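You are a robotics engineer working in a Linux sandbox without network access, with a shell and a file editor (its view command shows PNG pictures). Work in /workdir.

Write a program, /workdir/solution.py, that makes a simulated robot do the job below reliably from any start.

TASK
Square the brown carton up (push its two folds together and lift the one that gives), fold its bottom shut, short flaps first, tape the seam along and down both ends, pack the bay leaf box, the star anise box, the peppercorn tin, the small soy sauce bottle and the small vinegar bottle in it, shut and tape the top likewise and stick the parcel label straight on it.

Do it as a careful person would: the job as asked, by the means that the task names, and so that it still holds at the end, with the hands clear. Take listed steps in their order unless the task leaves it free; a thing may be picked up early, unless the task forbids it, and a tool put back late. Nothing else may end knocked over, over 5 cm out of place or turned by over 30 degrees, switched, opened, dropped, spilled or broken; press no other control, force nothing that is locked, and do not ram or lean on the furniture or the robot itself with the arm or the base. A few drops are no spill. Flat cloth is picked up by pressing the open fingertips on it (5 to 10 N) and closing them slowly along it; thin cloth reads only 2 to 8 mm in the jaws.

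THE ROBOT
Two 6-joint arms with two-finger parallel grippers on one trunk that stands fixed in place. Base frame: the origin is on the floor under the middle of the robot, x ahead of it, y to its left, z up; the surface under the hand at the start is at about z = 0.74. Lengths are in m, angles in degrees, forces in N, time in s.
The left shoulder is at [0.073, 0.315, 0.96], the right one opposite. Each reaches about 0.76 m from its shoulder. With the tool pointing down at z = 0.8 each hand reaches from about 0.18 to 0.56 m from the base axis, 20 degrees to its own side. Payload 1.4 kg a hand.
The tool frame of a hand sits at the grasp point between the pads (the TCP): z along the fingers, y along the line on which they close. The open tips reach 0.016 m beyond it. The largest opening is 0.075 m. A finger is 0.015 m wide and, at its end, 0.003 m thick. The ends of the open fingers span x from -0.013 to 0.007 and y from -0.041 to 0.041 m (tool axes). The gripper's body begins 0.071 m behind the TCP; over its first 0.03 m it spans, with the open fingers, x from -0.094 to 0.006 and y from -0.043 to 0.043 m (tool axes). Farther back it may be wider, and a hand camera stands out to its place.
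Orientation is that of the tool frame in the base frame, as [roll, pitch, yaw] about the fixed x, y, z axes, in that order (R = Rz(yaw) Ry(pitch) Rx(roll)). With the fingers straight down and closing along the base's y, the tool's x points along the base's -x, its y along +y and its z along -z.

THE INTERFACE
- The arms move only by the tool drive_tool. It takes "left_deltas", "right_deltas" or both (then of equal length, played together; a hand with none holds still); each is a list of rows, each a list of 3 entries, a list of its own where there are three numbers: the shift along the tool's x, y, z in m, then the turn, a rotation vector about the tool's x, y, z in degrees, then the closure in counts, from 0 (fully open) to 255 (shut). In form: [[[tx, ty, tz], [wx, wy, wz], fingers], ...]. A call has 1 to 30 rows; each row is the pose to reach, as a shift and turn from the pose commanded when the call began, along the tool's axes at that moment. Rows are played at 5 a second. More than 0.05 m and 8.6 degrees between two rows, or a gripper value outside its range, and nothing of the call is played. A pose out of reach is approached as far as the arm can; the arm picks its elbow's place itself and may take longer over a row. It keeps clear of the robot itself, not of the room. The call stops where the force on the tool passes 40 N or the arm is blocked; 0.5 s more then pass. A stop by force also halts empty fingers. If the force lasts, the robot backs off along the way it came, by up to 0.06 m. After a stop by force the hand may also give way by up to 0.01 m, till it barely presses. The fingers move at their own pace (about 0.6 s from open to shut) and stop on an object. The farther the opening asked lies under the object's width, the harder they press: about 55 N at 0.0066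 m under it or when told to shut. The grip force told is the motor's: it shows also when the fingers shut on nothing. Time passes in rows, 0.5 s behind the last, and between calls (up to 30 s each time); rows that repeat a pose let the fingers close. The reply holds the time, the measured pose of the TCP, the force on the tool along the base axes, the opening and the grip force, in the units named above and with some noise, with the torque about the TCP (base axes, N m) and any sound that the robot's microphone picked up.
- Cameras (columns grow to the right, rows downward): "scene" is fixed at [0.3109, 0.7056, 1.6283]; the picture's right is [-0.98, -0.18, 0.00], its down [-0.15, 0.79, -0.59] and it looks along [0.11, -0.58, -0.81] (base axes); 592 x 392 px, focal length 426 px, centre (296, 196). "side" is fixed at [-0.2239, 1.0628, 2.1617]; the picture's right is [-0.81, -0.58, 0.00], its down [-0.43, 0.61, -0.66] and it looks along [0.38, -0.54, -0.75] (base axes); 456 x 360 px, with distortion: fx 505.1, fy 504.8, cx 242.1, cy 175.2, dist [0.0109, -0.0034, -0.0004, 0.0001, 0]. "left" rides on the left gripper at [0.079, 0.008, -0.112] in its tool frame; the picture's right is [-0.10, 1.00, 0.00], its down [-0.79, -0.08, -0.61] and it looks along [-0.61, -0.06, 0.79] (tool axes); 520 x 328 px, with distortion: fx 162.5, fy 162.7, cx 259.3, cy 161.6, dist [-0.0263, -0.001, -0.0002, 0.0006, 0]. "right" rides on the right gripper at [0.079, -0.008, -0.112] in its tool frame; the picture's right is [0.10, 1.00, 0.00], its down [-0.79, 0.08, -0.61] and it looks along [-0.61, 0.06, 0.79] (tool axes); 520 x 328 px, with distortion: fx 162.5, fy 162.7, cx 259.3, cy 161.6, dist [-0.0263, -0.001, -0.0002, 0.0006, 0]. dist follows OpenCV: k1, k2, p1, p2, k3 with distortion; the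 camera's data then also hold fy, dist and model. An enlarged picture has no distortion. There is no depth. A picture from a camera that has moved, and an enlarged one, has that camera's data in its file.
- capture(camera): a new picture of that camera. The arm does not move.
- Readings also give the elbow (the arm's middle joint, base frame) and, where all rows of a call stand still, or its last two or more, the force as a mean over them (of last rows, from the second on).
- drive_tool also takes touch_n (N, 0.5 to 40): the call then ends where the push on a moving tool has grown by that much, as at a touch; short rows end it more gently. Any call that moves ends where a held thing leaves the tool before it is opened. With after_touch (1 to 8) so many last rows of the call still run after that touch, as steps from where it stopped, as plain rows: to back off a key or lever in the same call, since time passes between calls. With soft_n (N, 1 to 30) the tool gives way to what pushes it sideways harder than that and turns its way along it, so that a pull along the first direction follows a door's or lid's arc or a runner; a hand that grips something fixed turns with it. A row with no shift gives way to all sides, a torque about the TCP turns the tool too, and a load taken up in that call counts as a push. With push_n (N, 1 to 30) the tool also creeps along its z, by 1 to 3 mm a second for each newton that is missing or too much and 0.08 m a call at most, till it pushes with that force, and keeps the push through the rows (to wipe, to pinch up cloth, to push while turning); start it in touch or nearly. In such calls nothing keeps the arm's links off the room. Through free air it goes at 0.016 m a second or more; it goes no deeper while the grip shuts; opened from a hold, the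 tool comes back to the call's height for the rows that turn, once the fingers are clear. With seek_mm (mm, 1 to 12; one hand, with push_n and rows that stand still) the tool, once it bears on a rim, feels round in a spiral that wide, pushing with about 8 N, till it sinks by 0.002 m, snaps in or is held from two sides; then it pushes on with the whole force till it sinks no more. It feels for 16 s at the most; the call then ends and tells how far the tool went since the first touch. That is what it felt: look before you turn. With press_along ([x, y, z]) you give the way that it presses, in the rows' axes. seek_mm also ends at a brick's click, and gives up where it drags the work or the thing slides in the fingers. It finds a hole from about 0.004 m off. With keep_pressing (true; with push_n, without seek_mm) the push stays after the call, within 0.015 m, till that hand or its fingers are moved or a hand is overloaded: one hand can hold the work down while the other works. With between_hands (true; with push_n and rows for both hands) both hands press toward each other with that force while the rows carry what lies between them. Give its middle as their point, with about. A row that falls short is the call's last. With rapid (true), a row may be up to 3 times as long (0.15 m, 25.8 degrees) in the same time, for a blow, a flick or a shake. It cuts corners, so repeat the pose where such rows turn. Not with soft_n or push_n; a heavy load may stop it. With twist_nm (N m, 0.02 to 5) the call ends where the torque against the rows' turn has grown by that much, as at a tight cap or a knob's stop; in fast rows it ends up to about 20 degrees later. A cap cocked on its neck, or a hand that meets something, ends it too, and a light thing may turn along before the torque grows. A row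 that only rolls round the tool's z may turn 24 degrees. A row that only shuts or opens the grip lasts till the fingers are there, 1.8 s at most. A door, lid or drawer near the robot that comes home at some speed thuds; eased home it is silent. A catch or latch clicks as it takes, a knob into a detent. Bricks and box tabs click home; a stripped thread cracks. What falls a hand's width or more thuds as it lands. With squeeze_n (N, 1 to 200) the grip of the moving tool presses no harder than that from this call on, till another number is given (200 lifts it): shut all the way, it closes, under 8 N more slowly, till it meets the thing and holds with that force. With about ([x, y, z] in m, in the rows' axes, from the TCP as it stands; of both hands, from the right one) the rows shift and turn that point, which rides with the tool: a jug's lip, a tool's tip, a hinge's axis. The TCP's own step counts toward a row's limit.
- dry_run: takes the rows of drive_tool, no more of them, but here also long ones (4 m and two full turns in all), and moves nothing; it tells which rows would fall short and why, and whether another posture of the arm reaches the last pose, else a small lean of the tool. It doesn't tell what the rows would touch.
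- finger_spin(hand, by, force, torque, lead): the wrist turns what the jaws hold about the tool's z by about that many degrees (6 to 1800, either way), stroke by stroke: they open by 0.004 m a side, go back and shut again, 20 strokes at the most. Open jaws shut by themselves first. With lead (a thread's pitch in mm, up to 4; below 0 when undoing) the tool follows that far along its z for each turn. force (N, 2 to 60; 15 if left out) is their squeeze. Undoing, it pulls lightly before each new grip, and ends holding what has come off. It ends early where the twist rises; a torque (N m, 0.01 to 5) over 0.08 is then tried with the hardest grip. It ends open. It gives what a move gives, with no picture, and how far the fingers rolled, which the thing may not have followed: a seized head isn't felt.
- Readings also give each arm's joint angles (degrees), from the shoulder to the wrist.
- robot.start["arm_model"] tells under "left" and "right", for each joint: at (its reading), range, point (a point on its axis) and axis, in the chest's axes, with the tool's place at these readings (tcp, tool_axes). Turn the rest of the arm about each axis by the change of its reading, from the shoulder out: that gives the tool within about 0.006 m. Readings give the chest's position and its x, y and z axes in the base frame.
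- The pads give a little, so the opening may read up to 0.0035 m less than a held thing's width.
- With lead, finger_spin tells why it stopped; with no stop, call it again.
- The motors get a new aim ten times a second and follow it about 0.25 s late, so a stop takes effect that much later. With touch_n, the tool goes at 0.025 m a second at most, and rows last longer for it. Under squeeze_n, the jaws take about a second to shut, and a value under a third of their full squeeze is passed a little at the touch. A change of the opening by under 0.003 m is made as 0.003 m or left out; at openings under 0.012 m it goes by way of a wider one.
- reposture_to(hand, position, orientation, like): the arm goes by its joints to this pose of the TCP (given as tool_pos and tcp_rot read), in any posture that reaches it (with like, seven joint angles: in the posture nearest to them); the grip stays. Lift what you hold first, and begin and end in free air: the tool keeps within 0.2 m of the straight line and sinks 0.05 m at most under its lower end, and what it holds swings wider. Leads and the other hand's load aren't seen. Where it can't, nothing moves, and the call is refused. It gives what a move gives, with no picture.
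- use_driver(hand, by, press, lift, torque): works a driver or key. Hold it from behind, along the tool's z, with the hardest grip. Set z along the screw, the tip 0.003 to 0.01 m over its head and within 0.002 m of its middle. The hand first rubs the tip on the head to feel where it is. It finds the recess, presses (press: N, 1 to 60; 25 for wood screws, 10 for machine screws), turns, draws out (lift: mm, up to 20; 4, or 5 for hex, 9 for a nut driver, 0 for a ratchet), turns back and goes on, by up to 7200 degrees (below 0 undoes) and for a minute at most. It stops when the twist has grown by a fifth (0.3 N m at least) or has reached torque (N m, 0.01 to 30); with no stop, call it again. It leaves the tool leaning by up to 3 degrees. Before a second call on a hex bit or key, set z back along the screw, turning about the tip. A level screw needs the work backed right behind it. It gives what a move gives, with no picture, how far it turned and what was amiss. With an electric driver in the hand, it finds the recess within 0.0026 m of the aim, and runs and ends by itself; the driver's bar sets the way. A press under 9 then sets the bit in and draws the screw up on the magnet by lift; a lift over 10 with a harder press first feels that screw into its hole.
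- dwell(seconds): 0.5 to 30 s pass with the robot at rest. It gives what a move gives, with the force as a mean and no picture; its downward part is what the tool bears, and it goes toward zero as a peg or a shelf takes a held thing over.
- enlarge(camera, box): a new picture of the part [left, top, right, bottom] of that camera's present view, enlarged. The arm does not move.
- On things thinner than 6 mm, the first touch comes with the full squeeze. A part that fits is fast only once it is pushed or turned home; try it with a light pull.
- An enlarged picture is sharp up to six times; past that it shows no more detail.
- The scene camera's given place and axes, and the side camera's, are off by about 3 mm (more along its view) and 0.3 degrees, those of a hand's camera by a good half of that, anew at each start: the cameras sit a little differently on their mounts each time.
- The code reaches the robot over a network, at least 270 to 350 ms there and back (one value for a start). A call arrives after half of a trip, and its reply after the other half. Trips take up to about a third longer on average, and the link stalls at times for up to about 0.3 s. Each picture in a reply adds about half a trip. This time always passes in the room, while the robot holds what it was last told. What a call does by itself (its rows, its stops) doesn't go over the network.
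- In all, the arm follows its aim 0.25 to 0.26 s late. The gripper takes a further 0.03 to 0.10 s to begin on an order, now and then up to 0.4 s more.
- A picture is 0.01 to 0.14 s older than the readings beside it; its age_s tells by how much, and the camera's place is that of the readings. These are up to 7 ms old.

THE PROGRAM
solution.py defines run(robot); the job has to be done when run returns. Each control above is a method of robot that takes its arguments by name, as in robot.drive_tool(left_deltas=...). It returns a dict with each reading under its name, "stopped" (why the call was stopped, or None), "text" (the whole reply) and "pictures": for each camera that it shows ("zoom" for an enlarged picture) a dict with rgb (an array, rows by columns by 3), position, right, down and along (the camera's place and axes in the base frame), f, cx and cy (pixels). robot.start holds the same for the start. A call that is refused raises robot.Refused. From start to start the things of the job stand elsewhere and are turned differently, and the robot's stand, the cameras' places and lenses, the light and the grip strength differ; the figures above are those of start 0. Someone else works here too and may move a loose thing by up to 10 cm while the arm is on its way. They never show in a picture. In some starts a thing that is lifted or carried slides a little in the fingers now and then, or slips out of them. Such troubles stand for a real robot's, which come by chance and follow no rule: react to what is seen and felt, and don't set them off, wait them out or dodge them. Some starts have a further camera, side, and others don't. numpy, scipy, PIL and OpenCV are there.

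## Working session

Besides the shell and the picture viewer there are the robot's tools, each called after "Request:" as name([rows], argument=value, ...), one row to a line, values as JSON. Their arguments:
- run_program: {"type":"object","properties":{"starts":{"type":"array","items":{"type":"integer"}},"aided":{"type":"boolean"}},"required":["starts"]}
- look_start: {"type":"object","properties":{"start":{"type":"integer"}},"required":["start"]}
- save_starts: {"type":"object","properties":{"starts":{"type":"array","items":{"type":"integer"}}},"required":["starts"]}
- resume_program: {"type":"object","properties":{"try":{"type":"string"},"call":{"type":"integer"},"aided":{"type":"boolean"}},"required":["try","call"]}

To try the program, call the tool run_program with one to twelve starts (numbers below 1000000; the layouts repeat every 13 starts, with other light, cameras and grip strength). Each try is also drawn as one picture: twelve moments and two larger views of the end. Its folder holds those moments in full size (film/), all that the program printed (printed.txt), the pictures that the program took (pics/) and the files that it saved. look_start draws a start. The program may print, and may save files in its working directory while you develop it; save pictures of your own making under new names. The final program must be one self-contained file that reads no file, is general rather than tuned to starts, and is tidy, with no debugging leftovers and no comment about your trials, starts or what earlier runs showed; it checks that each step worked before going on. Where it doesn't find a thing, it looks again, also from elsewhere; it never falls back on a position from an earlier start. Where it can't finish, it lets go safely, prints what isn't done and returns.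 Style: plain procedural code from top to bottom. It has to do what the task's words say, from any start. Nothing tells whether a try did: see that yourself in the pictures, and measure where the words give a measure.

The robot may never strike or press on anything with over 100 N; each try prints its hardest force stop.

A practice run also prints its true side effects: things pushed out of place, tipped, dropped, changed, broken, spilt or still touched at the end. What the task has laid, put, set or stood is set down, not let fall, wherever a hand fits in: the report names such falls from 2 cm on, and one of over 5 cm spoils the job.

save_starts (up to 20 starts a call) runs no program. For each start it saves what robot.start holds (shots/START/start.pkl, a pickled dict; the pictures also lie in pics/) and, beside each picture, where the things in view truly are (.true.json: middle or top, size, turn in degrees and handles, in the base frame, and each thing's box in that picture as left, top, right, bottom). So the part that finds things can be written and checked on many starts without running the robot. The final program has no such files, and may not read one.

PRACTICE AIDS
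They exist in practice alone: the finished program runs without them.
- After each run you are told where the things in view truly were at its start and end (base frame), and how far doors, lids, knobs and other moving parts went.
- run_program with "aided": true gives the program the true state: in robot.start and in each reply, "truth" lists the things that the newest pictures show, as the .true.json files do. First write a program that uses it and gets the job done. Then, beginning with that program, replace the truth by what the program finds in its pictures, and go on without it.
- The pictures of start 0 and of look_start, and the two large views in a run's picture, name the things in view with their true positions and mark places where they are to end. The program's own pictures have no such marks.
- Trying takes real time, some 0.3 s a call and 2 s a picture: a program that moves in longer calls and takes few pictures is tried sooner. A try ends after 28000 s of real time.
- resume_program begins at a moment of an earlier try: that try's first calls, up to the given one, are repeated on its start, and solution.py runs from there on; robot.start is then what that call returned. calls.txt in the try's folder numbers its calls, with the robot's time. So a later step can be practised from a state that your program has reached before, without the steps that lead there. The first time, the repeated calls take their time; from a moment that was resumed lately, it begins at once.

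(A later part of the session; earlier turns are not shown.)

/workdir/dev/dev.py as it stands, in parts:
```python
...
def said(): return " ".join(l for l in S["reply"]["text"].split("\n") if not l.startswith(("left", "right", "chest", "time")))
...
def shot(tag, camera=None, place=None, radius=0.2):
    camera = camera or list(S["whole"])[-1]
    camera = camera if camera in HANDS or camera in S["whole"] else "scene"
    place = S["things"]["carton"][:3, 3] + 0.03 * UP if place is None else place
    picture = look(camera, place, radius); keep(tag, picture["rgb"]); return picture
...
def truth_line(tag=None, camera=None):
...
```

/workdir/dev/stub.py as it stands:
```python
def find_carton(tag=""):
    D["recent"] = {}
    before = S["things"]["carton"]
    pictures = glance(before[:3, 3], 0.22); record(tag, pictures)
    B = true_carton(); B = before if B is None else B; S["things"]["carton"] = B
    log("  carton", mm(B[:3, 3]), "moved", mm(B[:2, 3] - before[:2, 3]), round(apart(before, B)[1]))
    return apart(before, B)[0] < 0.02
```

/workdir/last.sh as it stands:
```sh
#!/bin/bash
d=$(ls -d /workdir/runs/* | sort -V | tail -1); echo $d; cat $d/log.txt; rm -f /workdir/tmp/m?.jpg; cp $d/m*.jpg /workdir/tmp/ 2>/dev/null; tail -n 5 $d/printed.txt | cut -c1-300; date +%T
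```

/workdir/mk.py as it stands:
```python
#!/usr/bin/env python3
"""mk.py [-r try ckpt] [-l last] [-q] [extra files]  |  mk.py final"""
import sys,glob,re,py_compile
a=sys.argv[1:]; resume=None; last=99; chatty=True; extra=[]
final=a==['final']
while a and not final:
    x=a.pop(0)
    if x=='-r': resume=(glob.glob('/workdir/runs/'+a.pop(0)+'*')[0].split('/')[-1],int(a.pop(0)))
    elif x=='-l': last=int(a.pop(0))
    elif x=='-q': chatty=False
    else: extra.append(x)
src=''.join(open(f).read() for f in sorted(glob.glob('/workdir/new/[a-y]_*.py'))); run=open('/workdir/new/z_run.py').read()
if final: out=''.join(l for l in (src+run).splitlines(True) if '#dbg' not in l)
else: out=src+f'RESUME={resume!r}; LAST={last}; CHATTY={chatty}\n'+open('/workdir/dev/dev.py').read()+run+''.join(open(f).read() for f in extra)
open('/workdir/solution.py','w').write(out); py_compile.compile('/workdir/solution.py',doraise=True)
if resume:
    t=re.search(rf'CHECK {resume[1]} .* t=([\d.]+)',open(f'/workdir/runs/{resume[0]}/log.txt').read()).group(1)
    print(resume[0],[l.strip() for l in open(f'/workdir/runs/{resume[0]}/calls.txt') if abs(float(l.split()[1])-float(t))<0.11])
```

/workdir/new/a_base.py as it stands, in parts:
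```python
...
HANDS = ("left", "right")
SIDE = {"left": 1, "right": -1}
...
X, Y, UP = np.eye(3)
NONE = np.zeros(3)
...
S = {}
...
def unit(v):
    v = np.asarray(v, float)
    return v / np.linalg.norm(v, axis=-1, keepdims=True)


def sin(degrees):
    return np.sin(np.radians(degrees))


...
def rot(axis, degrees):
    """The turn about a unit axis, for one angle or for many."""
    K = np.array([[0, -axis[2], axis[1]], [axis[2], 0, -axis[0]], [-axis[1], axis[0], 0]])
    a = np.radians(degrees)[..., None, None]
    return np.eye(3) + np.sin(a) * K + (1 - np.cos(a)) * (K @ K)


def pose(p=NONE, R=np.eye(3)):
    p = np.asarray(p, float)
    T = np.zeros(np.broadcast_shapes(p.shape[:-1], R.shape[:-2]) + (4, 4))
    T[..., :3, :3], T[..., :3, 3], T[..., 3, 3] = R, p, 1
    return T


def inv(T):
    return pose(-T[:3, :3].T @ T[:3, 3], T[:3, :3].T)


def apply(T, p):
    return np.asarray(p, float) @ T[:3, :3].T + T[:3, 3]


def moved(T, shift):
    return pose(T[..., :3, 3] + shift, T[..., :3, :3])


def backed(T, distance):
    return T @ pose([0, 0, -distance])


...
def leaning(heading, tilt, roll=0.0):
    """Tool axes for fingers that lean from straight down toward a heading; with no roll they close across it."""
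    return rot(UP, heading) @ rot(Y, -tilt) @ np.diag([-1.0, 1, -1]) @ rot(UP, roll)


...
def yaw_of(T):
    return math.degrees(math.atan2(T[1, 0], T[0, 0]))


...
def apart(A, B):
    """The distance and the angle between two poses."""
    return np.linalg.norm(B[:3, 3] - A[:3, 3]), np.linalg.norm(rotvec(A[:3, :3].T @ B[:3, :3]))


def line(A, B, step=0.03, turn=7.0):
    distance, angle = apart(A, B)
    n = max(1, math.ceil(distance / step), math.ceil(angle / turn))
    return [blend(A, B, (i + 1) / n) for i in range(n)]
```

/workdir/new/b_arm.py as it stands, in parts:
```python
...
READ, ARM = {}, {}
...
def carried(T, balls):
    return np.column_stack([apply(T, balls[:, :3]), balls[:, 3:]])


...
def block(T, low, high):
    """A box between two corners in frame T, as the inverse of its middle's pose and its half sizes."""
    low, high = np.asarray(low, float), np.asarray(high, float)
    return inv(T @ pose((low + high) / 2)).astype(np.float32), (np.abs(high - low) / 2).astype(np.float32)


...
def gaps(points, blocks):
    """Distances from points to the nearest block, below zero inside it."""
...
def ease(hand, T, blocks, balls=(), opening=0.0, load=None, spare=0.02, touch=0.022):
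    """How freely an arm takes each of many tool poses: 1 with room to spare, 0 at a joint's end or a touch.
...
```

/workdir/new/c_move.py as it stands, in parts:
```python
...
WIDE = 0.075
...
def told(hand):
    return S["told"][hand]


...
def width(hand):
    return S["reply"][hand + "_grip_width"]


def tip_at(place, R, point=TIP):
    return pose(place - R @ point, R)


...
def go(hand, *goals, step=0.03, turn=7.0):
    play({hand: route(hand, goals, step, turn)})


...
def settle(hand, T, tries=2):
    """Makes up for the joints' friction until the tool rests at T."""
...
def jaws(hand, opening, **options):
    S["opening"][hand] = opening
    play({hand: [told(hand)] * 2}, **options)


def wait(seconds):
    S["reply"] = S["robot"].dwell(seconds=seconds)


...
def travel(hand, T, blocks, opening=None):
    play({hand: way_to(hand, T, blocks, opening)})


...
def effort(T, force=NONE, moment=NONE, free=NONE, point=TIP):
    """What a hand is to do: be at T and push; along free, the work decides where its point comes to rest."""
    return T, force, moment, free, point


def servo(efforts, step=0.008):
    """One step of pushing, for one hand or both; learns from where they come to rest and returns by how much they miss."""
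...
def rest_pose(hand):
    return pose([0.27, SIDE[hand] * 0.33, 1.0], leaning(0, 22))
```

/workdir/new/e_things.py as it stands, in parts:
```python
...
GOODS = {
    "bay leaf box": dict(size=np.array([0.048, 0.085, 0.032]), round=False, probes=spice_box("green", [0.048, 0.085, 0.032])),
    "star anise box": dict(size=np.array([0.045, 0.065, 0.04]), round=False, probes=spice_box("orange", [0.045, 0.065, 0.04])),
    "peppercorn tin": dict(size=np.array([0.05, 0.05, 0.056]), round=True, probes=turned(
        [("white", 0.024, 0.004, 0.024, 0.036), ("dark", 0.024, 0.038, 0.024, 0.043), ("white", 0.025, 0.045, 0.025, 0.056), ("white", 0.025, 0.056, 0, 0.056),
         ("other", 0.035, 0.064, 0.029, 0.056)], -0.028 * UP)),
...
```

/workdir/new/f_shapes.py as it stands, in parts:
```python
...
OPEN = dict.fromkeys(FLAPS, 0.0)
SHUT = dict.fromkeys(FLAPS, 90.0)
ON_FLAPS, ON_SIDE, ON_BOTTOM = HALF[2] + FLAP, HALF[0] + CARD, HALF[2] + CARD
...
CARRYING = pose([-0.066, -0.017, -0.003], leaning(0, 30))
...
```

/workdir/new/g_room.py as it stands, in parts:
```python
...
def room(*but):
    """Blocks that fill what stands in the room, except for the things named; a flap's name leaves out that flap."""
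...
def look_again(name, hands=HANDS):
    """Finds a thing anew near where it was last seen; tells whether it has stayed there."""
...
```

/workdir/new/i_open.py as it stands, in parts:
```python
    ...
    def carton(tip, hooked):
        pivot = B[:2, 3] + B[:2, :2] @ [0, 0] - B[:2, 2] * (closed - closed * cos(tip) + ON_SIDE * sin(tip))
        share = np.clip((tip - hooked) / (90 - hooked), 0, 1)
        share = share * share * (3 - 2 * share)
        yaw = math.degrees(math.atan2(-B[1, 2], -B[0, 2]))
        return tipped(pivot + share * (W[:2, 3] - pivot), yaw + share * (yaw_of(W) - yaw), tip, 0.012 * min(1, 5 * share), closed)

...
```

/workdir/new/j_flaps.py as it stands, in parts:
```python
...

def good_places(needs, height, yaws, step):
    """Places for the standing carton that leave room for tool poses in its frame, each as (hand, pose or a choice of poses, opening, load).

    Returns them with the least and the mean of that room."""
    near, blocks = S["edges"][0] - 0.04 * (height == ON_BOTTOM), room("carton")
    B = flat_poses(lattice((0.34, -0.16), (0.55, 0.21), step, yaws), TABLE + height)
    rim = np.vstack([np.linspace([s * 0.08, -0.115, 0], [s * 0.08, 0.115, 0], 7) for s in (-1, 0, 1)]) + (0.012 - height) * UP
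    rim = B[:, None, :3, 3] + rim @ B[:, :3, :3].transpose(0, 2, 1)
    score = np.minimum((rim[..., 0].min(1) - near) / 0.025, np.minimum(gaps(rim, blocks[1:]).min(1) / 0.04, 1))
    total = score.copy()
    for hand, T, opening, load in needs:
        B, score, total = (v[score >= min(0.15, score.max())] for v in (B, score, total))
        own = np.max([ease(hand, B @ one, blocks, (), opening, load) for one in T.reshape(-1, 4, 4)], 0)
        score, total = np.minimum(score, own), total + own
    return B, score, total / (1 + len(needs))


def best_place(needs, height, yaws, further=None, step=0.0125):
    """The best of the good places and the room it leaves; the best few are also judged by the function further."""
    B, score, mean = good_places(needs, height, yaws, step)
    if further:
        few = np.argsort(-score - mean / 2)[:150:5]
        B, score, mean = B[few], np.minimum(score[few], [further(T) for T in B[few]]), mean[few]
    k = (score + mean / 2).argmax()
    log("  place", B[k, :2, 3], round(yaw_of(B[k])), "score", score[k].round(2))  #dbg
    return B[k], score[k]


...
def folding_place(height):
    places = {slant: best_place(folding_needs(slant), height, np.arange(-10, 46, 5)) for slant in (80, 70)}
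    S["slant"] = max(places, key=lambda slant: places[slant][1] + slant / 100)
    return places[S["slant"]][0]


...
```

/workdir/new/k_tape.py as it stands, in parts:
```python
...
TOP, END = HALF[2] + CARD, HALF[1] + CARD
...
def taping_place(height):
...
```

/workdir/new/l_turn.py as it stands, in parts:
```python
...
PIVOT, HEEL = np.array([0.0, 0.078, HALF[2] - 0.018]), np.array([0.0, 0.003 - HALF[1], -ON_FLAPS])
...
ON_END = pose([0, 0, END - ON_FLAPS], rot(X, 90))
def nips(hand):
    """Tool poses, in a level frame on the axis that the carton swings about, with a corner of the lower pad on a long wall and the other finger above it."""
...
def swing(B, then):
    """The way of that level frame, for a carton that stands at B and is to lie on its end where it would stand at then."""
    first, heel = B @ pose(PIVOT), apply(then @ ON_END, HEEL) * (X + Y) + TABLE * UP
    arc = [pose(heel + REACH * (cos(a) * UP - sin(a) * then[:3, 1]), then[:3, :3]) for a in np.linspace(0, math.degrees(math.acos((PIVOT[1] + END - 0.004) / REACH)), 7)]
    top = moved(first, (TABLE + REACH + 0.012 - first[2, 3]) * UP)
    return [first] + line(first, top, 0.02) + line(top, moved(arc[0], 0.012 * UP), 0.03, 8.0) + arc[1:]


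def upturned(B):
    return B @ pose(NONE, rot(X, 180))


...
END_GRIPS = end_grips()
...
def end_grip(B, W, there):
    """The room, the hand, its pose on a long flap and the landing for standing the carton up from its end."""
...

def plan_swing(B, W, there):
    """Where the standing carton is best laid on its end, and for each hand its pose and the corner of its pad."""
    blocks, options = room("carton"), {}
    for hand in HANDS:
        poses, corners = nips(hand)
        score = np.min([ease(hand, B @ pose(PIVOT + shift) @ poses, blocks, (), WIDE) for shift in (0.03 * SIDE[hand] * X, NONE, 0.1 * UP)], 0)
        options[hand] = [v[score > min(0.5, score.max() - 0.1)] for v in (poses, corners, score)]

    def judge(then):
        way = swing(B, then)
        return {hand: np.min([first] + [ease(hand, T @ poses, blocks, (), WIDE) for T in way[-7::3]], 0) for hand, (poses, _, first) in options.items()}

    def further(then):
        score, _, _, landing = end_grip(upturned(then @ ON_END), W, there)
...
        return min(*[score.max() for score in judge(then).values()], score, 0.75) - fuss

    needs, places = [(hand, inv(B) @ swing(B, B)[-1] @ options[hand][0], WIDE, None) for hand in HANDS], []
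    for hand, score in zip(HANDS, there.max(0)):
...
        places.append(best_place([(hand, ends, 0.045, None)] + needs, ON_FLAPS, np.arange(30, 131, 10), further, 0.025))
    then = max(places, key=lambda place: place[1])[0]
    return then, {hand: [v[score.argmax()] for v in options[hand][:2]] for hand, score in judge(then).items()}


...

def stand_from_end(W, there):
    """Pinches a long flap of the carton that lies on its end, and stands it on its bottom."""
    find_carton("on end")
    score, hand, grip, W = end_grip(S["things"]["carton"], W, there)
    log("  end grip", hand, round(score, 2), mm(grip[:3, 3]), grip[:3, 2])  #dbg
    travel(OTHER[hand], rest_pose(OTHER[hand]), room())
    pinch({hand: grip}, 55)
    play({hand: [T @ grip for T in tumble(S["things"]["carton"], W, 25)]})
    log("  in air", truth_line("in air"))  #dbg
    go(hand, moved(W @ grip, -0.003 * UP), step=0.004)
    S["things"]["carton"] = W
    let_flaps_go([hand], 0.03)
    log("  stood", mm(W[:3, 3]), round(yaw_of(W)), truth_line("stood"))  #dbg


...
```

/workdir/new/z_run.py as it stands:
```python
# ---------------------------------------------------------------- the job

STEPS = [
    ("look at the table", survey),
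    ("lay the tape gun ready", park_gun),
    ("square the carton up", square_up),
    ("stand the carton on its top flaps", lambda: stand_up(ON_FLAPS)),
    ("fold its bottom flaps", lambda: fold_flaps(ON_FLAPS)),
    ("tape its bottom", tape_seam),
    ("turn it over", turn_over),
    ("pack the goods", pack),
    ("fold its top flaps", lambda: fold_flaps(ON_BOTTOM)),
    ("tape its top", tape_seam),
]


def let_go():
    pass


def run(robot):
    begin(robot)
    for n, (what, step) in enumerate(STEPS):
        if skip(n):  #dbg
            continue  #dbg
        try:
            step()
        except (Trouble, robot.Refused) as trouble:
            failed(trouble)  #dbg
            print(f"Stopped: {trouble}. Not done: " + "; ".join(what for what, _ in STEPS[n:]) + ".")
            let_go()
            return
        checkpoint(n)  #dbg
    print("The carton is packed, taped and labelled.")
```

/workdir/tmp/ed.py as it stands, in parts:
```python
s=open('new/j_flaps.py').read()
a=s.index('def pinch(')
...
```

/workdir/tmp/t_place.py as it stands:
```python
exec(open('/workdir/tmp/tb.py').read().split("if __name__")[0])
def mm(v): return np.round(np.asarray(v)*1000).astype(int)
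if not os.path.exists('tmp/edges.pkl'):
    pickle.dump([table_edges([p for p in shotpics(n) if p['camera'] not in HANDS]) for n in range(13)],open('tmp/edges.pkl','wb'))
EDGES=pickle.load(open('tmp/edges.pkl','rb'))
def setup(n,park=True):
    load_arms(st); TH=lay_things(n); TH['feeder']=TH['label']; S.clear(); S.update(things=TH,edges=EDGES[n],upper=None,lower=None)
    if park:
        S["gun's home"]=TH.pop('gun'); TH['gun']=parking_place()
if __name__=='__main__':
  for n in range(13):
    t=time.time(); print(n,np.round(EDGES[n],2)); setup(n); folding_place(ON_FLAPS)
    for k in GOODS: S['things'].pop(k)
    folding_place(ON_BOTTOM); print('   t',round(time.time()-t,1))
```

View /workdir/tmp/a.jpg

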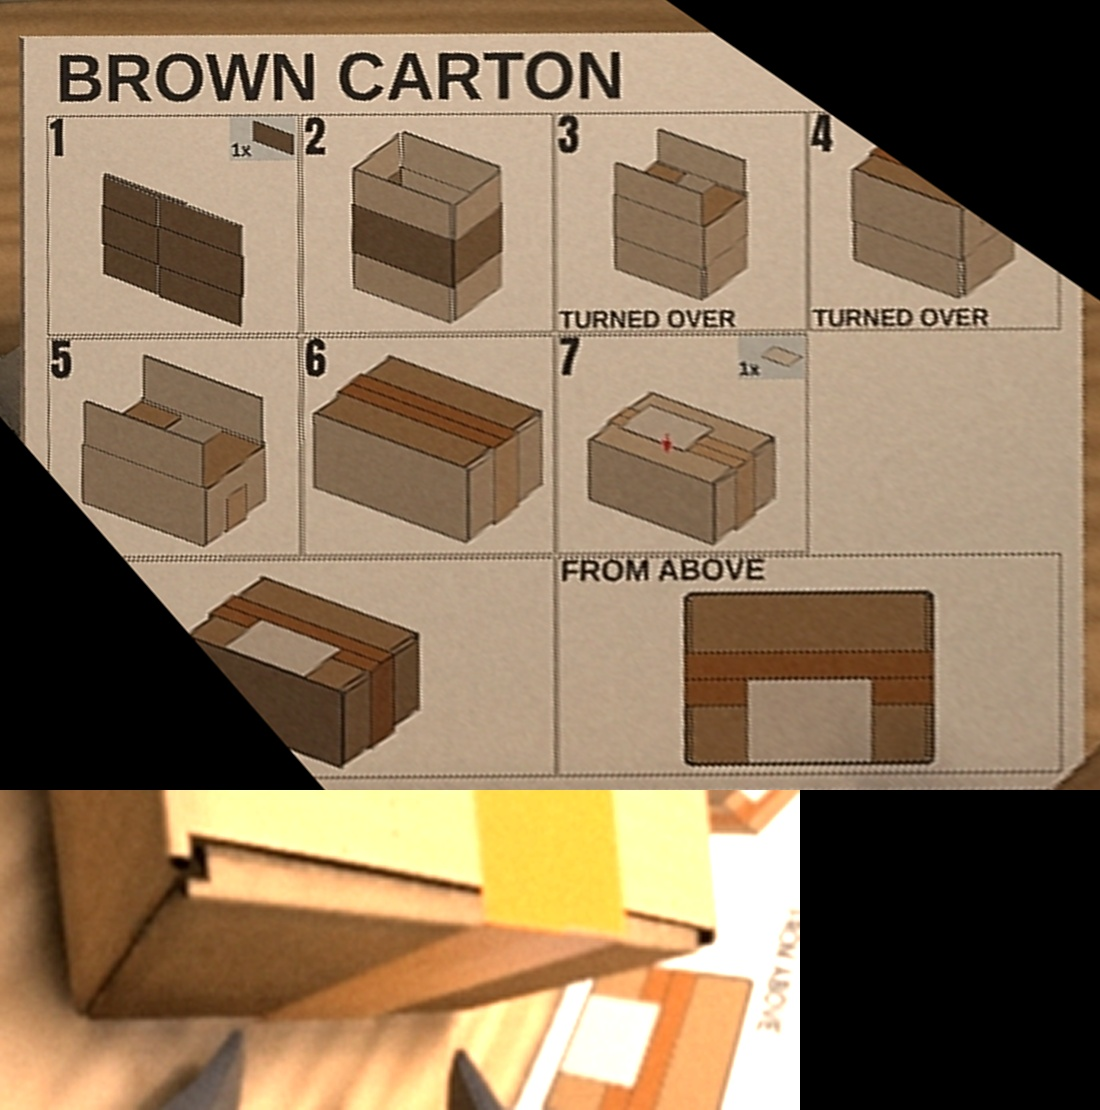

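```bash
cd /workdir
python - <<'E'
p='new/l_turn.py'; s=open(p).read()
a=s.index('def plan_swing'); b=s.index('def stand_from_end')
s=s[:a]+'''def nip_options(B):
    """For each hand the nips that it has room for on the carton standing at B: their poses, their corners and that room."""
    blocks, options = room("carton"), {}
    for hand in HANDS:
        poses, corners = nips(hand)
        score = np.min([ease(hand, B @ pose(PIVOT + shift) @ poses, blocks, (), WIDE) for shift in (0.03 * SIDE[hand] * X, NONE, 0.1 * UP)], 0)
        options[hand] = [v[score > min(0.5, score.max() - 0.1)] for v in (poses, corners, score)]
    return options


def nip_scores(options, way):
    blocks = room("carton")
    return {hand: np.min([first] + [ease(hand, T @ poses, blocks, (), WIDE) for T in way[::-3][:4]], 0) for hand, (poses, _, first) in options.items()}


def carry(goal, way_of):
    """Nips the standing carton high up between two pads, takes it along way_of(where it stands, the place that goal chooses) and returns that place."""
    for _ in range(4):
        B = S["things"]["carton"]
        options = nip_options(B)
        then = goal(B, options)
        grips = {hand: [v[score.argmax()] for v in options[hand][:2]] for hand, score in nip_scores(options, way_of(B, then)).items()}
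        log("  nip room", [score.max().round(2) for score in nip_scores(options, way_of(B, then)).values()])  #dbg
        for hand, (T, _) in grips.items():
            travel(hand, B @ pose(PIVOT + 0.035 * SIDE[hand] * X + 0.01 * UP) @ T, room(), WIDE)
        if find_carton("nip"):
            break
    way = way_of(S["things"]["carton"], then)

    def nip(F, force, off=0.0):
        out = {hand: SIDE[hand] * F[:3, 0] for hand in HANDS}
        misses = servo({hand: effort(moved(F @ T, off * out[hand]), -force * out[hand], np.cross(F[:3, :3] @ T[:3, :3] @ corner, -force * out[hand]), out[hand] * (force > 0), corner)
                        for hand, (T, corner) in grips.items()}, 0.012)
        if max(np.abs(m).max() for m in misses.values()) > 0.012: log("  nip", mm(F[:3, 3]), force, *[mm(m @ F[:3, :3]) for m in misses.values()])  #dbg

    for force, off in ((0, 0.02), (0, 0.01), (0, 0.006), (3, 0), (8, 0)):
        nip(way[0], force, off)
    for F in way[1:]:
        nip(F, 8)
    for force, off in ((3, 0), (0, 0.01), (0, 0.04)):
        nip(way[-1], force, off)
    return then


def end_place(B, options, W, there):
    """Where the carton that stands at B is best laid on its end."""
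    def further(then):
        score, _, _, landing = end_grip(upturned(then @ ON_END), W, there)
        fuss = np.add(apart(B, then), apart(then, landing)) @ [0.25, 0.0008]
        return min(*[score.max() for score in nip_scores(options, swing(B, then)).values()], score, 0.75) - fuss

    needs, places = [(hand, inv(B) @ swing(B, B)[-1] @ options[hand][0], WIDE, None) for hand in HANDS], []
    for hand, score in zip(HANDS, there.max(0)):
        ends = backed(upturned(ON_END) @ END_GRIPS[score > min(0.7, score.max() - 0.05)][::3], 0.06)
        places.append(best_place([(hand, ends, 0.045, None)] + needs, ON_FLAPS, np.arange(30, 131, 10), further, 0.025))
    return max(places, key=lambda place: place[1])[0]


def lay_on_end(W, there):
    """Lifts the carton so that it swings between the two pads, and lowers it onto its right end."""
    then = carry(lambda B, options: end_place(B, options, W, there), swing)
    S["things"]["carton"], S["upper"], S["lower"] = upturned(then @ ON_END), dict(OPEN), dict(SHUT)


'''+s[b:]
open(p,'w').write(s)
p='new/j_flaps.py'; s=open(p).read()
s=s.replace('def good_places(needs, height, yaws, step):','def good_places(needs, height, yaws, step, avoid=()):')
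s=s.replace('gaps(rim, blocks[1:]).min(1) / 0.04','gaps(rim, blocks[1:] + list(avoid)).min(1) / 0.04')
s=s.replace('def best_place(needs, height, yaws, further=None, step=0.0125):','def best_place(needs, height, yaws, further=None, step=0.0125, avoid=()):').replace('good_places(needs, height, yaws, step)\n    if further','good_places(needs, height, yaws, step, avoid)\n    if further')
open(p,'w').write(s)
E
cat > new/n_label.py <<'E'


# ---------------------------------------------------------------- the label

LABEL_SPOT = pose([-0.039, 0, TOP], rot(UP, 180))
LABEL_BITE, LAYING_TILT = 0.012, 24


def label_grip(across, skew, flip, tilt):
    """The tool's pose, in the label's frame, for pinching its free end."""
    return tip_at([across, LABEL_BITE - 0.057, 0], leaning(90 + skew, 90 - tilt, 90 * flip))


def label_options():
    """Ways to pinch the label on its feeder, as (across, skew, flip, tilt), with the room for each."""
    options = np.array([(-0.024 * sin(-skew) , skew, flip, tilt) for skew in range(-45, 46, 15) for flip in (1, -1) for tilt in (0, 8, 16, 24)])
    T = S["things"]["label"] @ np.array([label_grip(*option) for option in options])
    return options, np.min([ease("right", one, room("label"), (), 0.03) for one in (T, backed(T, 0.05), moved(T, 0.06 * UP))], 0)


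def laying(option, height=0.0):
    return moved(LABEL_SPOT @ label_grip(*option[:3], LAYING_TILT), (height + 0.004) * UP)


def sliding(B, then):
    return [B @ pose(PIVOT)] + line(B @ pose(PIVOT), then @ pose(PIVOT), 0.02, 5.0)


def labelling_place(B, nip_choice):
    """A place off the gun's home where the right hand can lay the label on the carton."""
    options, score = label_options()
    options = options[score > min(0.6, score.max() - 0.05)]
    needs = [("right", np.array([laying(option, height) for option in options]), 0.012, None) for height in (0, 0.06)]
    needs += [(hand, pose(PIVOT) @ nip_choice[hand][0], WIDE, None) for hand in HANDS]

    def further(then):
        return min(*[score.max() for score in nip_scores(nip_choice, sliding(B, then)).values()], 0.75) - np.dot(apart(B, then), [0.25, 0.0008])

    return best_place(needs, ON_BOTTOM, np.arange(50, 131, 10), further, 0.025, [block(S["gun's home"], [-0.19, -0.08, -0.03], [0.16, 0.07, 0.1])])[0]


def shift_carton():
    find_carton("shift")
    S["things"]["carton"] = carry(labelling_place, sliding)
    log("  shifted", truth_line("shifted"))  #dbg
E
cat > tmp/t_label.py <<'E'
exec(open('/workdir/tmp/t_place.py').read().split("if __name__=='__main__':\n  for")[0])
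log=lambda *a:None
for n in range(13):
    t=time.time(); setup(n)
    for k in GOODS: S['things'].pop(k,None)
    folding_place(ON_BOTTOM); B,ts=taping_place(ON_BOTTOM),0; S['things']['carton']=B; S['upper']=dict(SHUT); S['lower']=dict(SHUT)
    o=nip_options(B); then=labelling_place(B,o); sc=[s.max().round(2) for s in nip_scores(o,sliding(B,then)).values()]
    S['things']['carton']=then
    op,s1=label_options(); s2=np.min([ease('right',then@np.array([laying(x,h) for x in op]),room('carton'),(),0.012) for h in (0,0.06)],0); k=np.minimum(s1,s2).argmax()
    g=ease('right',(S["gun's home"]@CARRYING)[None],room('gun'),(),0.06)[0]
    print(n,mm(B[:2,3]),round(yaw_of(B)),'then',mm(then[:2,3]),round(yaw_of(then)),sc,'label',mm(S['things']['label'][:2,3]),round(yaw_of(S['things']['label'])),'best pick',s1.max().round(2),op[k],s1[k].round(2),s2[k].round(2),'gun',g.round(2),'t',round(time.time()-t))
E
python tmp/t_label.py
```

```text
0 [ 490 -160] 45 then [465 -85] 90 [np.float64(0.84), np.float64(0.87)] label [ 461 -459] -94 best pick 0.79 [ -0.017 -45.     -1.     24.   ] 0.79 0.73 gun 0.96 t 5
1 [ 490 -160] 45 then [490 -35] 110 [np.float64(0.84), np.float64(0.75)] label [ 494 -410] -90 best pick 0.87 [ -0.017 -45.     -1.     24.   ] 0.87 0.83 gun 0.96 t 4
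2 [ 540 -160] 50 then [540 -35] 90 [np.float64(0.86), np.float64(0.91)] label [ 477 -403] -99 best pick 0.83 [ -0.012 -30.     -1.     24.   ] 0.77 0.82 gun 1.0 t 4
3 [ 540 -160] 45 then [465  15] 100 [np.float64(0.67), np.float64(0.87)] label [ 444 -310] -90 best pick 0.8 [ -0.017 -45.     -1.     16.   ] 0.71 0.68 gun 0.94 t 2
4 [ 465 -135] 45 then [465  90] 80 [np.float64(0.92), np.float64(0.96)] label [ 423 -459] -91 best pick 0.48 [ 0.017 45.     1.    24.   ] 0.48 0.83 gun 0.66 t 3
5 [ 465 -160] 45 then [ 440 -110] 90 [np.float64(0.94), np.float64(0.84)] label [ 444 -510] -90 best pick 0.51 [ -0.017 -45.     -1.     24.   ] 0.51 0.78 gun -2.28 t 3
6 [ 465 -160] 45 then [ 465 -135] 90 [np.float64(0.94), np.float64(0.78)] label [ 418 -510] -83 best pick 0.48 [ 0.012 30.     1.    24.   ] 0.48 0.72 gun 0.84 t 3
7 [478  65] 45 then [440  40] 90 [np.float64(0.69), np.float64(0.98)] label [ 421 -468] -81 best pick 0.48 [ 0.012 30.     1.    24.   ] 0.48 0.76 gun 0.19 t 2
8 [ 490 -135] 45 then [440 115] 130 [np.float64(0.5), np.float64(0.71)] label [ 389 -308] -101 best pick -0.77 [ -0.017 -45.     -1.     24.   ] -0.77 0.87 gun 0.67 t 2
9 [ 515 -160] 45 then [ 515 -135] 100 [np.float64(0.83), np.float64(0.81)] label [ 496 -502] -97 best pick 0.89 [ -0.017 -45.     -1.     24.   ] 0.89 0.83 gun 1.0 t 4
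10 [ 478 -160] 45 then [440  90] 90 [np.float64(0.76), np.float64(0.93)] label [ 445 -462] -86 best pick 0.48 [ 0.006 15.     1.    24.   ] 0.48 0.65 gun 0.69 t 4
11 [ 465 -148] 45 then [440  65] 110 [np.float64(0.72), np.float64(0.7)] label [ 484 -368] -76 best pick 0.72 [ -0.017 -45.     -1.     24.   ] 0.72 0.79 gun 0.98 t 5
12 [ 478 -135] 45 then [465 -85] 80 [np.float64(0.92), np.float64(0.87)] label [ 494 -460] -90 best pick 0.82 [ -0.012 -30.     -1.     24.   ] 0.62 0.8 gun 0.92 t 5
```

```bash
cd /workdir && cat > x/lab1.py <<'E'
def lab(tag, place):
    D["recent"] = {}
    shot(tag, "scene", place, 0.11); t = D["recent"].get("parcel label")
    B = S["things"]["carton"]
    log(tag, width("right"), S["reply"]["right_contact_force"], said(), t and (mm(apply(inv(B), np.array(t["centre"]) + D["shift"]) - LABEL_SPOT[:3, 3]), t["yaw"], t["tilt"], t["foot_top_z"], t["size"]))
def probe():
    for hand in HANDS: travel(hand, rest_pose(hand), room())
    find_carton(); B = S["things"]["carton"]
    op, s1 = label_options(); s2 = np.min([ease('right', B @ np.array([laying(x, h) for x in op]), room('carton'), (), 0.012) for h in (0, 0.06)], 0)
    k = (np.minimum(np.minimum(s1, s2), 0.65) - np.abs(op[:, 1]) / 400 - op[:, 3] / 200).argmax(); o = op[k]; log(o, s1[k], s2[k])
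    T = S["things"]["label"] @ label_grip(*o)
    travel("right", backed(T, 0.06), room(), 0.03)
    look_again("label", ["right"]); shot("before", "right")
    L = S["things"]["label"]; T = L @ label_grip(*o)
    go("right", backed(T, 0.035), step=0.012); settle("right", backed(T, 0.035), 3)
    go("right", told("right") @ pose([0, 0, 0.035]), step=0.01); settle("right", T, 3)
    lab("at label", L[:3, 3])
    jaws("right", 0.0, squeeze_n=20); lab("pinched", L[:3, 3])
    S["things"].pop("label")
    go("right", moved(told("right"), 0.02 * UP - 0.01 * L[:3, 1]), step=0.006); lab("up 20", L[:3, 3])
    go("right", moved(told("right"), 0.05 * UP - 0.02 * L[:3, 1]), step=0.01); lab("up 70", L[:3, 3] + 0.04 * UP); shot("held", "right")
    S["load"]["right"] = carried(inv(label_grip(*o)), np.array([[x, y, -0.01, 0.02] for x in (-0.025, 0.025) for y in (-0.03, 0, 0.04)]))
    travel("right", B @ laying(o, 0.08), room()); settle("right", B @ laying(o, 0.08)); lab("over", apply(B, [0, 0, 0.09])); shot("over", "right")
    wait(0.5); log("CHECK 11 x t=%s" % S["reply"]["time_s"]); S["o"] = o
    pickle.dump(({k: v for k, v in S.items() if k not in ("robot", "last seen in")}, ARM, READ, D), open("ck11.pkl", "wb"))
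    for h in (0.055, 0.035, 0.02, 0.01, 0.0):
        servo({"right": effort(B @ laying(o, h))}); lab(f"h {h}", apply(B, [0, 0, 0.06]))
    jaws("right", 0.012); lab("opened", apply(B, [0, 0, 0.06]))
    go("right", moved(told("right"), -0.03 * unit(told("right")[:3, 2] * (X + Y))), step=0.005); lab("out", apply(B, [0, 0, 0.06]))
    go("right", backed(told("right"), 0.05), step=0.01); lab("away", apply(B, [0, 0, 0.06]))
STEPS += [("shift", shift_carton), ("probe", probe)]
E
./mk.py -r 085 9 dev/stub.py x/lab1.py
```

```text
085_start0 ['909 1668.0 s dwell']
```

Request:
resume_program(try="085_start0", call=909, aided=true)

```text
start 0: the program ran to its end; ended at 1769 s after 71 calls; force stops 0; side effects: padala carton does not stay where it was left; picture: runs/087_start0/film.png
truly, at the start (base frame, m): brown carton middle [0.419, 0.047, 0.742], turned -91.0 degrees; bay leaf box middle [0.67, 0.404, 0.76], turned 139.0 degrees; brown carton inside top [0.375, 0.048, 0.818], turned -91.0 degrees; star anise box middle [0.585, 0.306, 0.764], turned 139.0 degrees; peppercorn tin middle [0.497, 0.33, 0.772], turned 139.0 degrees; small soy sauce bottle middle [0.633, 0.49, 0.784], turned 139.0 degrees; small vinegar bottle middle [0.564, 0.41, 0.784], turned 139.0 degrees; parcel label middle [0.461, -0.459, 0.815], turned -94.0 degrees; label feeder middle [0.487, -0.461, 0.777], turned -94.0 degrees; red tape gun middle [0.469, -0.287, 0.769], turned -4.0 degrees; brown carton right bottom flap middle [0.33, -0.136, 0.744], turned to -0.0 degrees (shut 90.0, open 0.0); brown carton back bottom flap middle [0.327, -0.101, 0.751], turned to 0.0 degrees (shut 90.0, open 0.0); brown carton back wall middle [0.416, -0.103, 0.751], turned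 to 178.0 degrees (shut 90.0, open 0.0); brown carton back top flap middle [0.504, -0.105, 0.751], turned to 0.0 degrees (shut 90.0, open 0.0)
truly, at the end (base frame, m): brown carton middle [0.445, -0.165, 0.792], turned 178.0 degrees; parcel label middle [0.447, -0.13, 0.846], turned -92.0 degrees; brown carton right top flap middle [0.374, -0.085, 0.836], turned to 94.7 degrees (shut 90.0, open 0.0); brown carton right wall middle [0.336, -0.083, 0.792], turned to 89.4 degrees (shut 90.0, open 0.0); brown carton back top flap middle [0.449, -0.049, 0.843], turned to 90.1 degrees (shut 90.0, open 0.0); brown carton back wall middle [0.45, -0.011, 0.793], turned to 90.6 degrees (shut 90.0, open 0.0); brown carton front top flap middle [0.447, -0.127, 0.843], turned to 90.1 degrees (shut 90.0, open 0.0); brown carton left top flap middle [0.522, -0.091, 0.839], turned to 89.8 degrees (shut 90.0, open 0.0); brown carton left wall middle [0.56, -0.092, 0.792], turned to 89.4 degrees (shut 90.0, open 0.0); carton leaflet middle [0.77, -0.054, 0.873], turned -94.0 degrees; goods tray middle [0.596, 0.383, 0.746], turned 139.0 degrees
truly, parts that move: brown carton right bottom flap turns from 90 (shut) to 0 (open) degrees: -0 at the start, -0 to -0 on the way, -0 at the end; brown carton back bottom flap turns from 90 (shut) to 0 (open) degrees: 0 at the start, 0 to 90 on the way, 90 at the end; brown carton back wall turns from 90 (shut) to 0 (open) degrees: 178 at the start, 90.6 to 178 on the way, 90.6 at the end; brown carton back top flap turns from 90 (shut) to 0 (open) degrees: 0 at the start, 0 to 90.2 on the way, 90.1 at the end; brown carton right top flap turns from 90 (shut) to 0 (open) degrees: 94.7 at the start, 94.7 to 94.7 on the way, 94.7 at the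 end; brown carton right wall turns from 90 (shut) to 0 (open) degrees: 89.4 at the start, 89.4 to 89.4 on the way, 89.4 at the end; brown carton front top flap turns from 90 (shut) to 0 (open) degrees: 90.2 at the start, 90.1 to 90.2 on the way, 90.1 at the end; brown carton left wall turns from 90 (shut) to 0 (open) degrees: 89.4 at the start, 89.4 to 89.4 on the way, 89.4 at the end
The carton is packed, taped and labelled.
```

```bash
cd /workdir && ./last.sh | cut -c1-250
```

```text
/workdir/runs/087_start0
carton [496 -157 794] moved [1 0] 0
place [0.44 -0.085] 90 score 0.69
nip room [np.float64(0.85), np.float64(0.91)]
carton [496 -157 794] moved [0 0] 0
nip [423 -98 826] 8 [0 -3 1] [12 4 2]
nip [414 -96 826] 8 [0 0 1] [13 3 2]
nip [406 -94 826] 8 [0 0 1] [13 2 1]
shifted c=[440 -88 748] y=267 t=90 lw=89 B: T:l90,r95,f90,b90
CHECK 10 shift t=1708.9 cpu=2
carton [440 -88 794] moved [0 -3] 3
[-0.017 -45. -1. 24. ] 0.7644626059915851 0.5812706184085121
seen label [0.451 -0.456 0.815] -93 0.69 miss [-10 3] 1
at label 0.03 [-3.1, 2.0, 3.3] (array([-331, -31, -33]), -94.0, 0, [0.814, 0.816], [0.076, 0.114, 0.0])
pinched 0.0003 [-1.8, 3.6, 2.9] (array([-331, -31, -25]), -94.0, 0, [0.815, 0.832], [0.076, 0.114, 0.0])
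up 20 0.0 [1.3, 0.7, -2.7] (array([-331, -20, -20]), -95.0, 10, [0.815, 0.841], [0.076, 0.114, 0.0])
up 70 0.0003 [2.1, -0.4, -1.8] (array([-331, 7, 10]), -95.0, 33, [0.823, 0.892], [0.076, 0.114, 0.0])
over 0.0 [1.1, 0.5, 0.6] (array([2, 6, 52]), -101.0, 40, [0.861, 0.94], [0.076, 0.114, 0.0])
CHECK 11 x t=1749.6
h 0.055 0.0 [0.7, 2.4, 1.9] (array([1, 5, 33]), -100.0, 36, [0.845, 0.918], [0.076, 0.114, 0.0])
h 0.035 0.0 [0.9, 2.8, 1.0] (array([-3, 3, 21]), -97.0, 24, [0.844, 0.895], [0.076, 0.114, 0.0])
h 0.02 0.0 [-1.5, -2.7, 1.5] (array([-4, 1, 14]), -95.0, 15, [0.844, 0.879], [0.076, 0.114, 0.0])
h 0.01 0.0 [0.8, 0.6, 2.0] (array([-4, 0, 9]), -94.0, 8, [0.845, 0.87], [0.076, 0.114, 0.0])
h 0.0 0.0 [-0.3, 1.3, 2.0] (array([-4, -1, 6]), -92.0, 0, [0.845, 0.863], [0.076, 0.114, 0.0])
opened 0.0119 [-1.7, -2.9, 1.2] (array([-3, -1, 2]), -92.0, 0, [0.845, 0.856], [0.076, 0.114, 0.0])
out 0.0122 [0.3, -3.0, 0.3] (array([-3, 0, -2]), -92.0, 0, [0.845, 0.846], [0.076, 0.114, 0.0])
away 0.0122 [-1.5, -8.8, 0.7] (array([-3, 0, -2]), -92.0, 0, [0.845, 0.846], [0.076, 0.114, 0.0])
CHECK 11 probe t=1769.0 cpu=4
The carton is packed, taped and labelled.
23:01:33
```

View /workdir/tmp/m0.jpg

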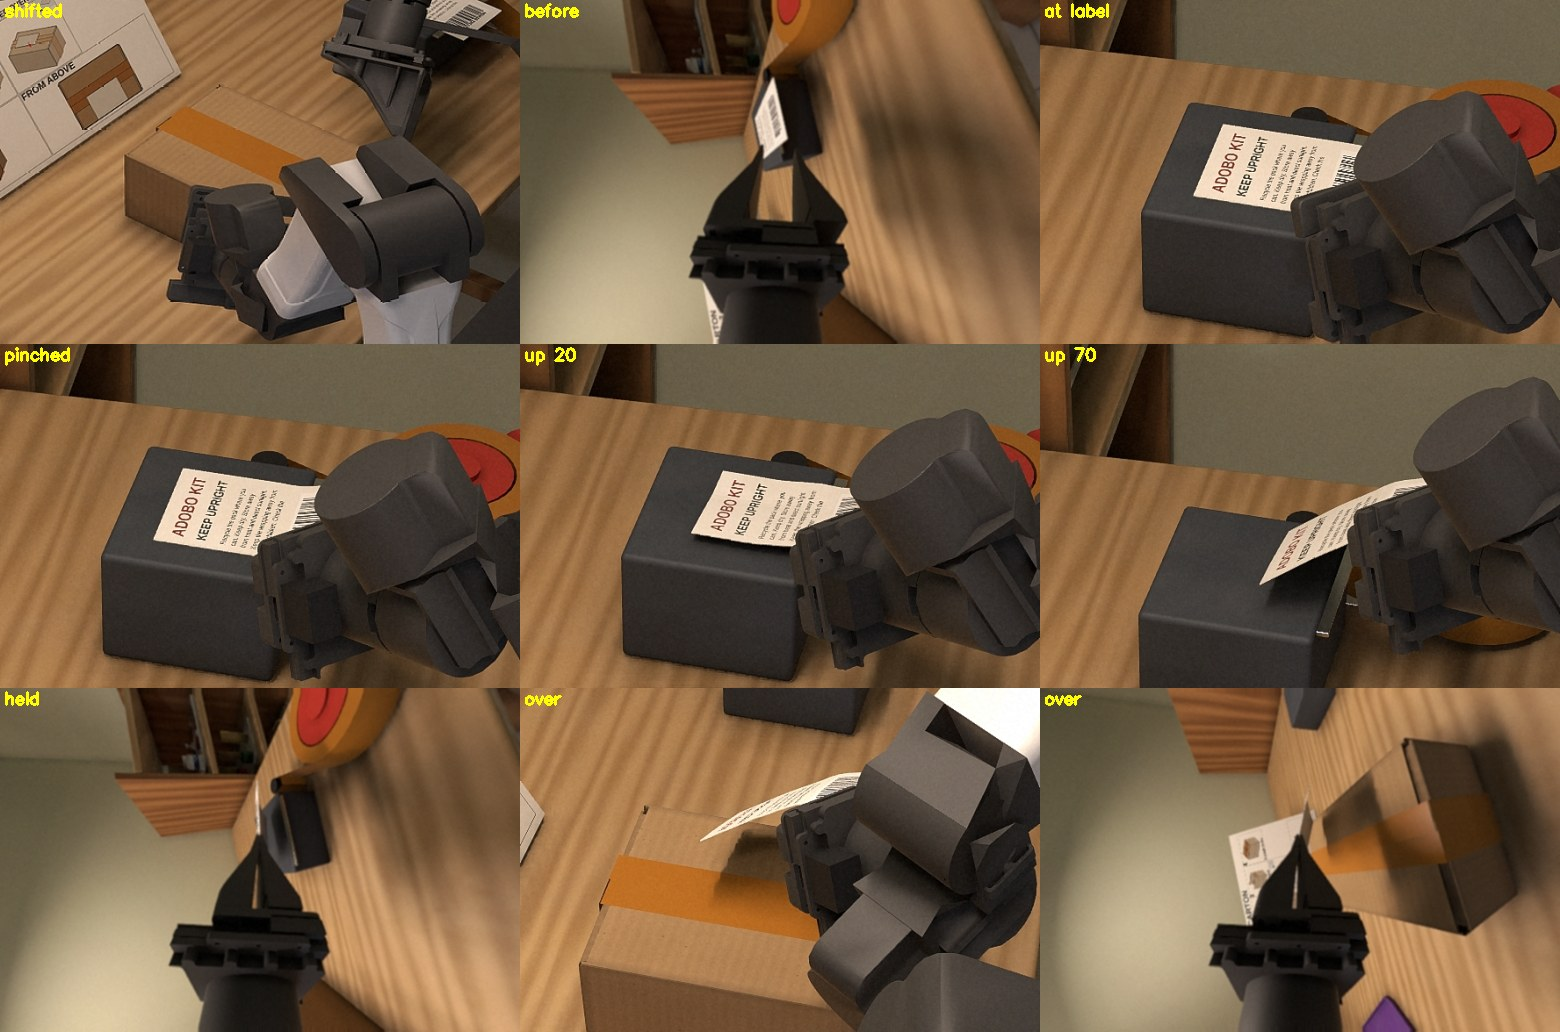

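View /workdir/tmp/m1.jpg

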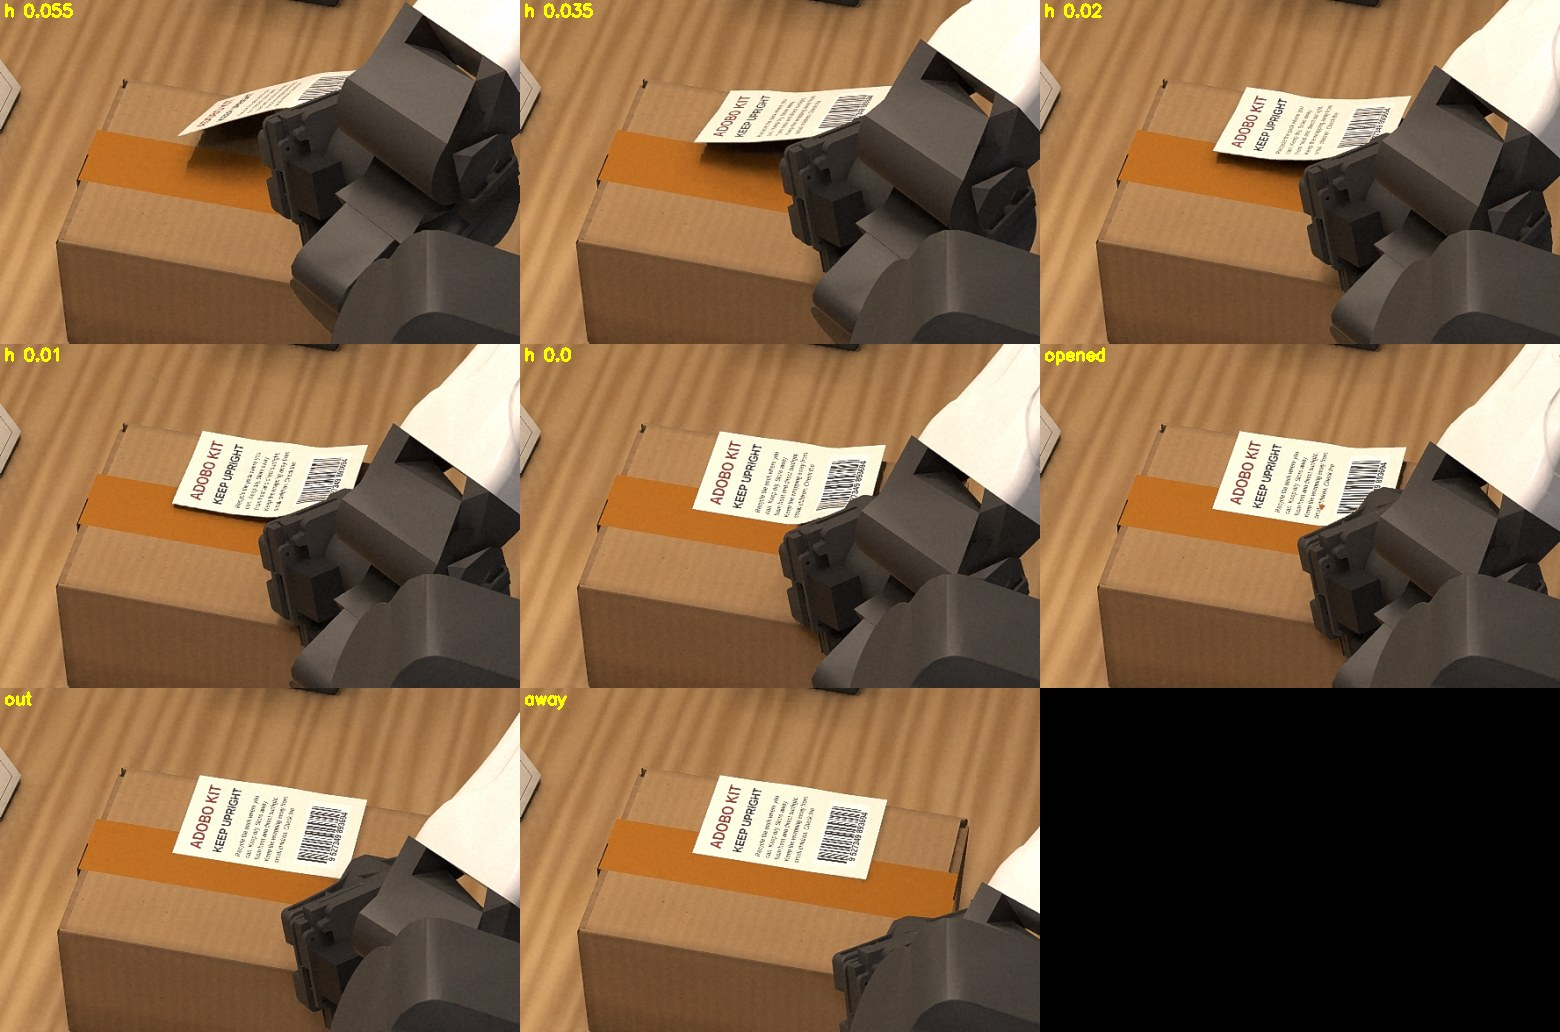

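```bash
cd /workdir && ls runs/087_start0/film; tail -3 runs/087_start0/calls.txt; python -c "
import cv2
im=cv2.imread('runs/087_start0/film.png'); print(im.shape); h=im.shape[0]; cv2.imwrite('tmp/a.jpg',im[int(h*0.55):])"
```

```text
00_1666s.png
01_1666s.png
02_1666s.png
03_1756s.png
04_1756s.png
05_1756s.png
06_1756s.png
07_1756s.png
08_1756s.png
09_1769s.png
10_1769s.png
11_1769s.png
978 1767.0 s drive_tool
979 1767.4 s enlarge
980 1769.0 s dwell
(1000, 1280, 3)
```

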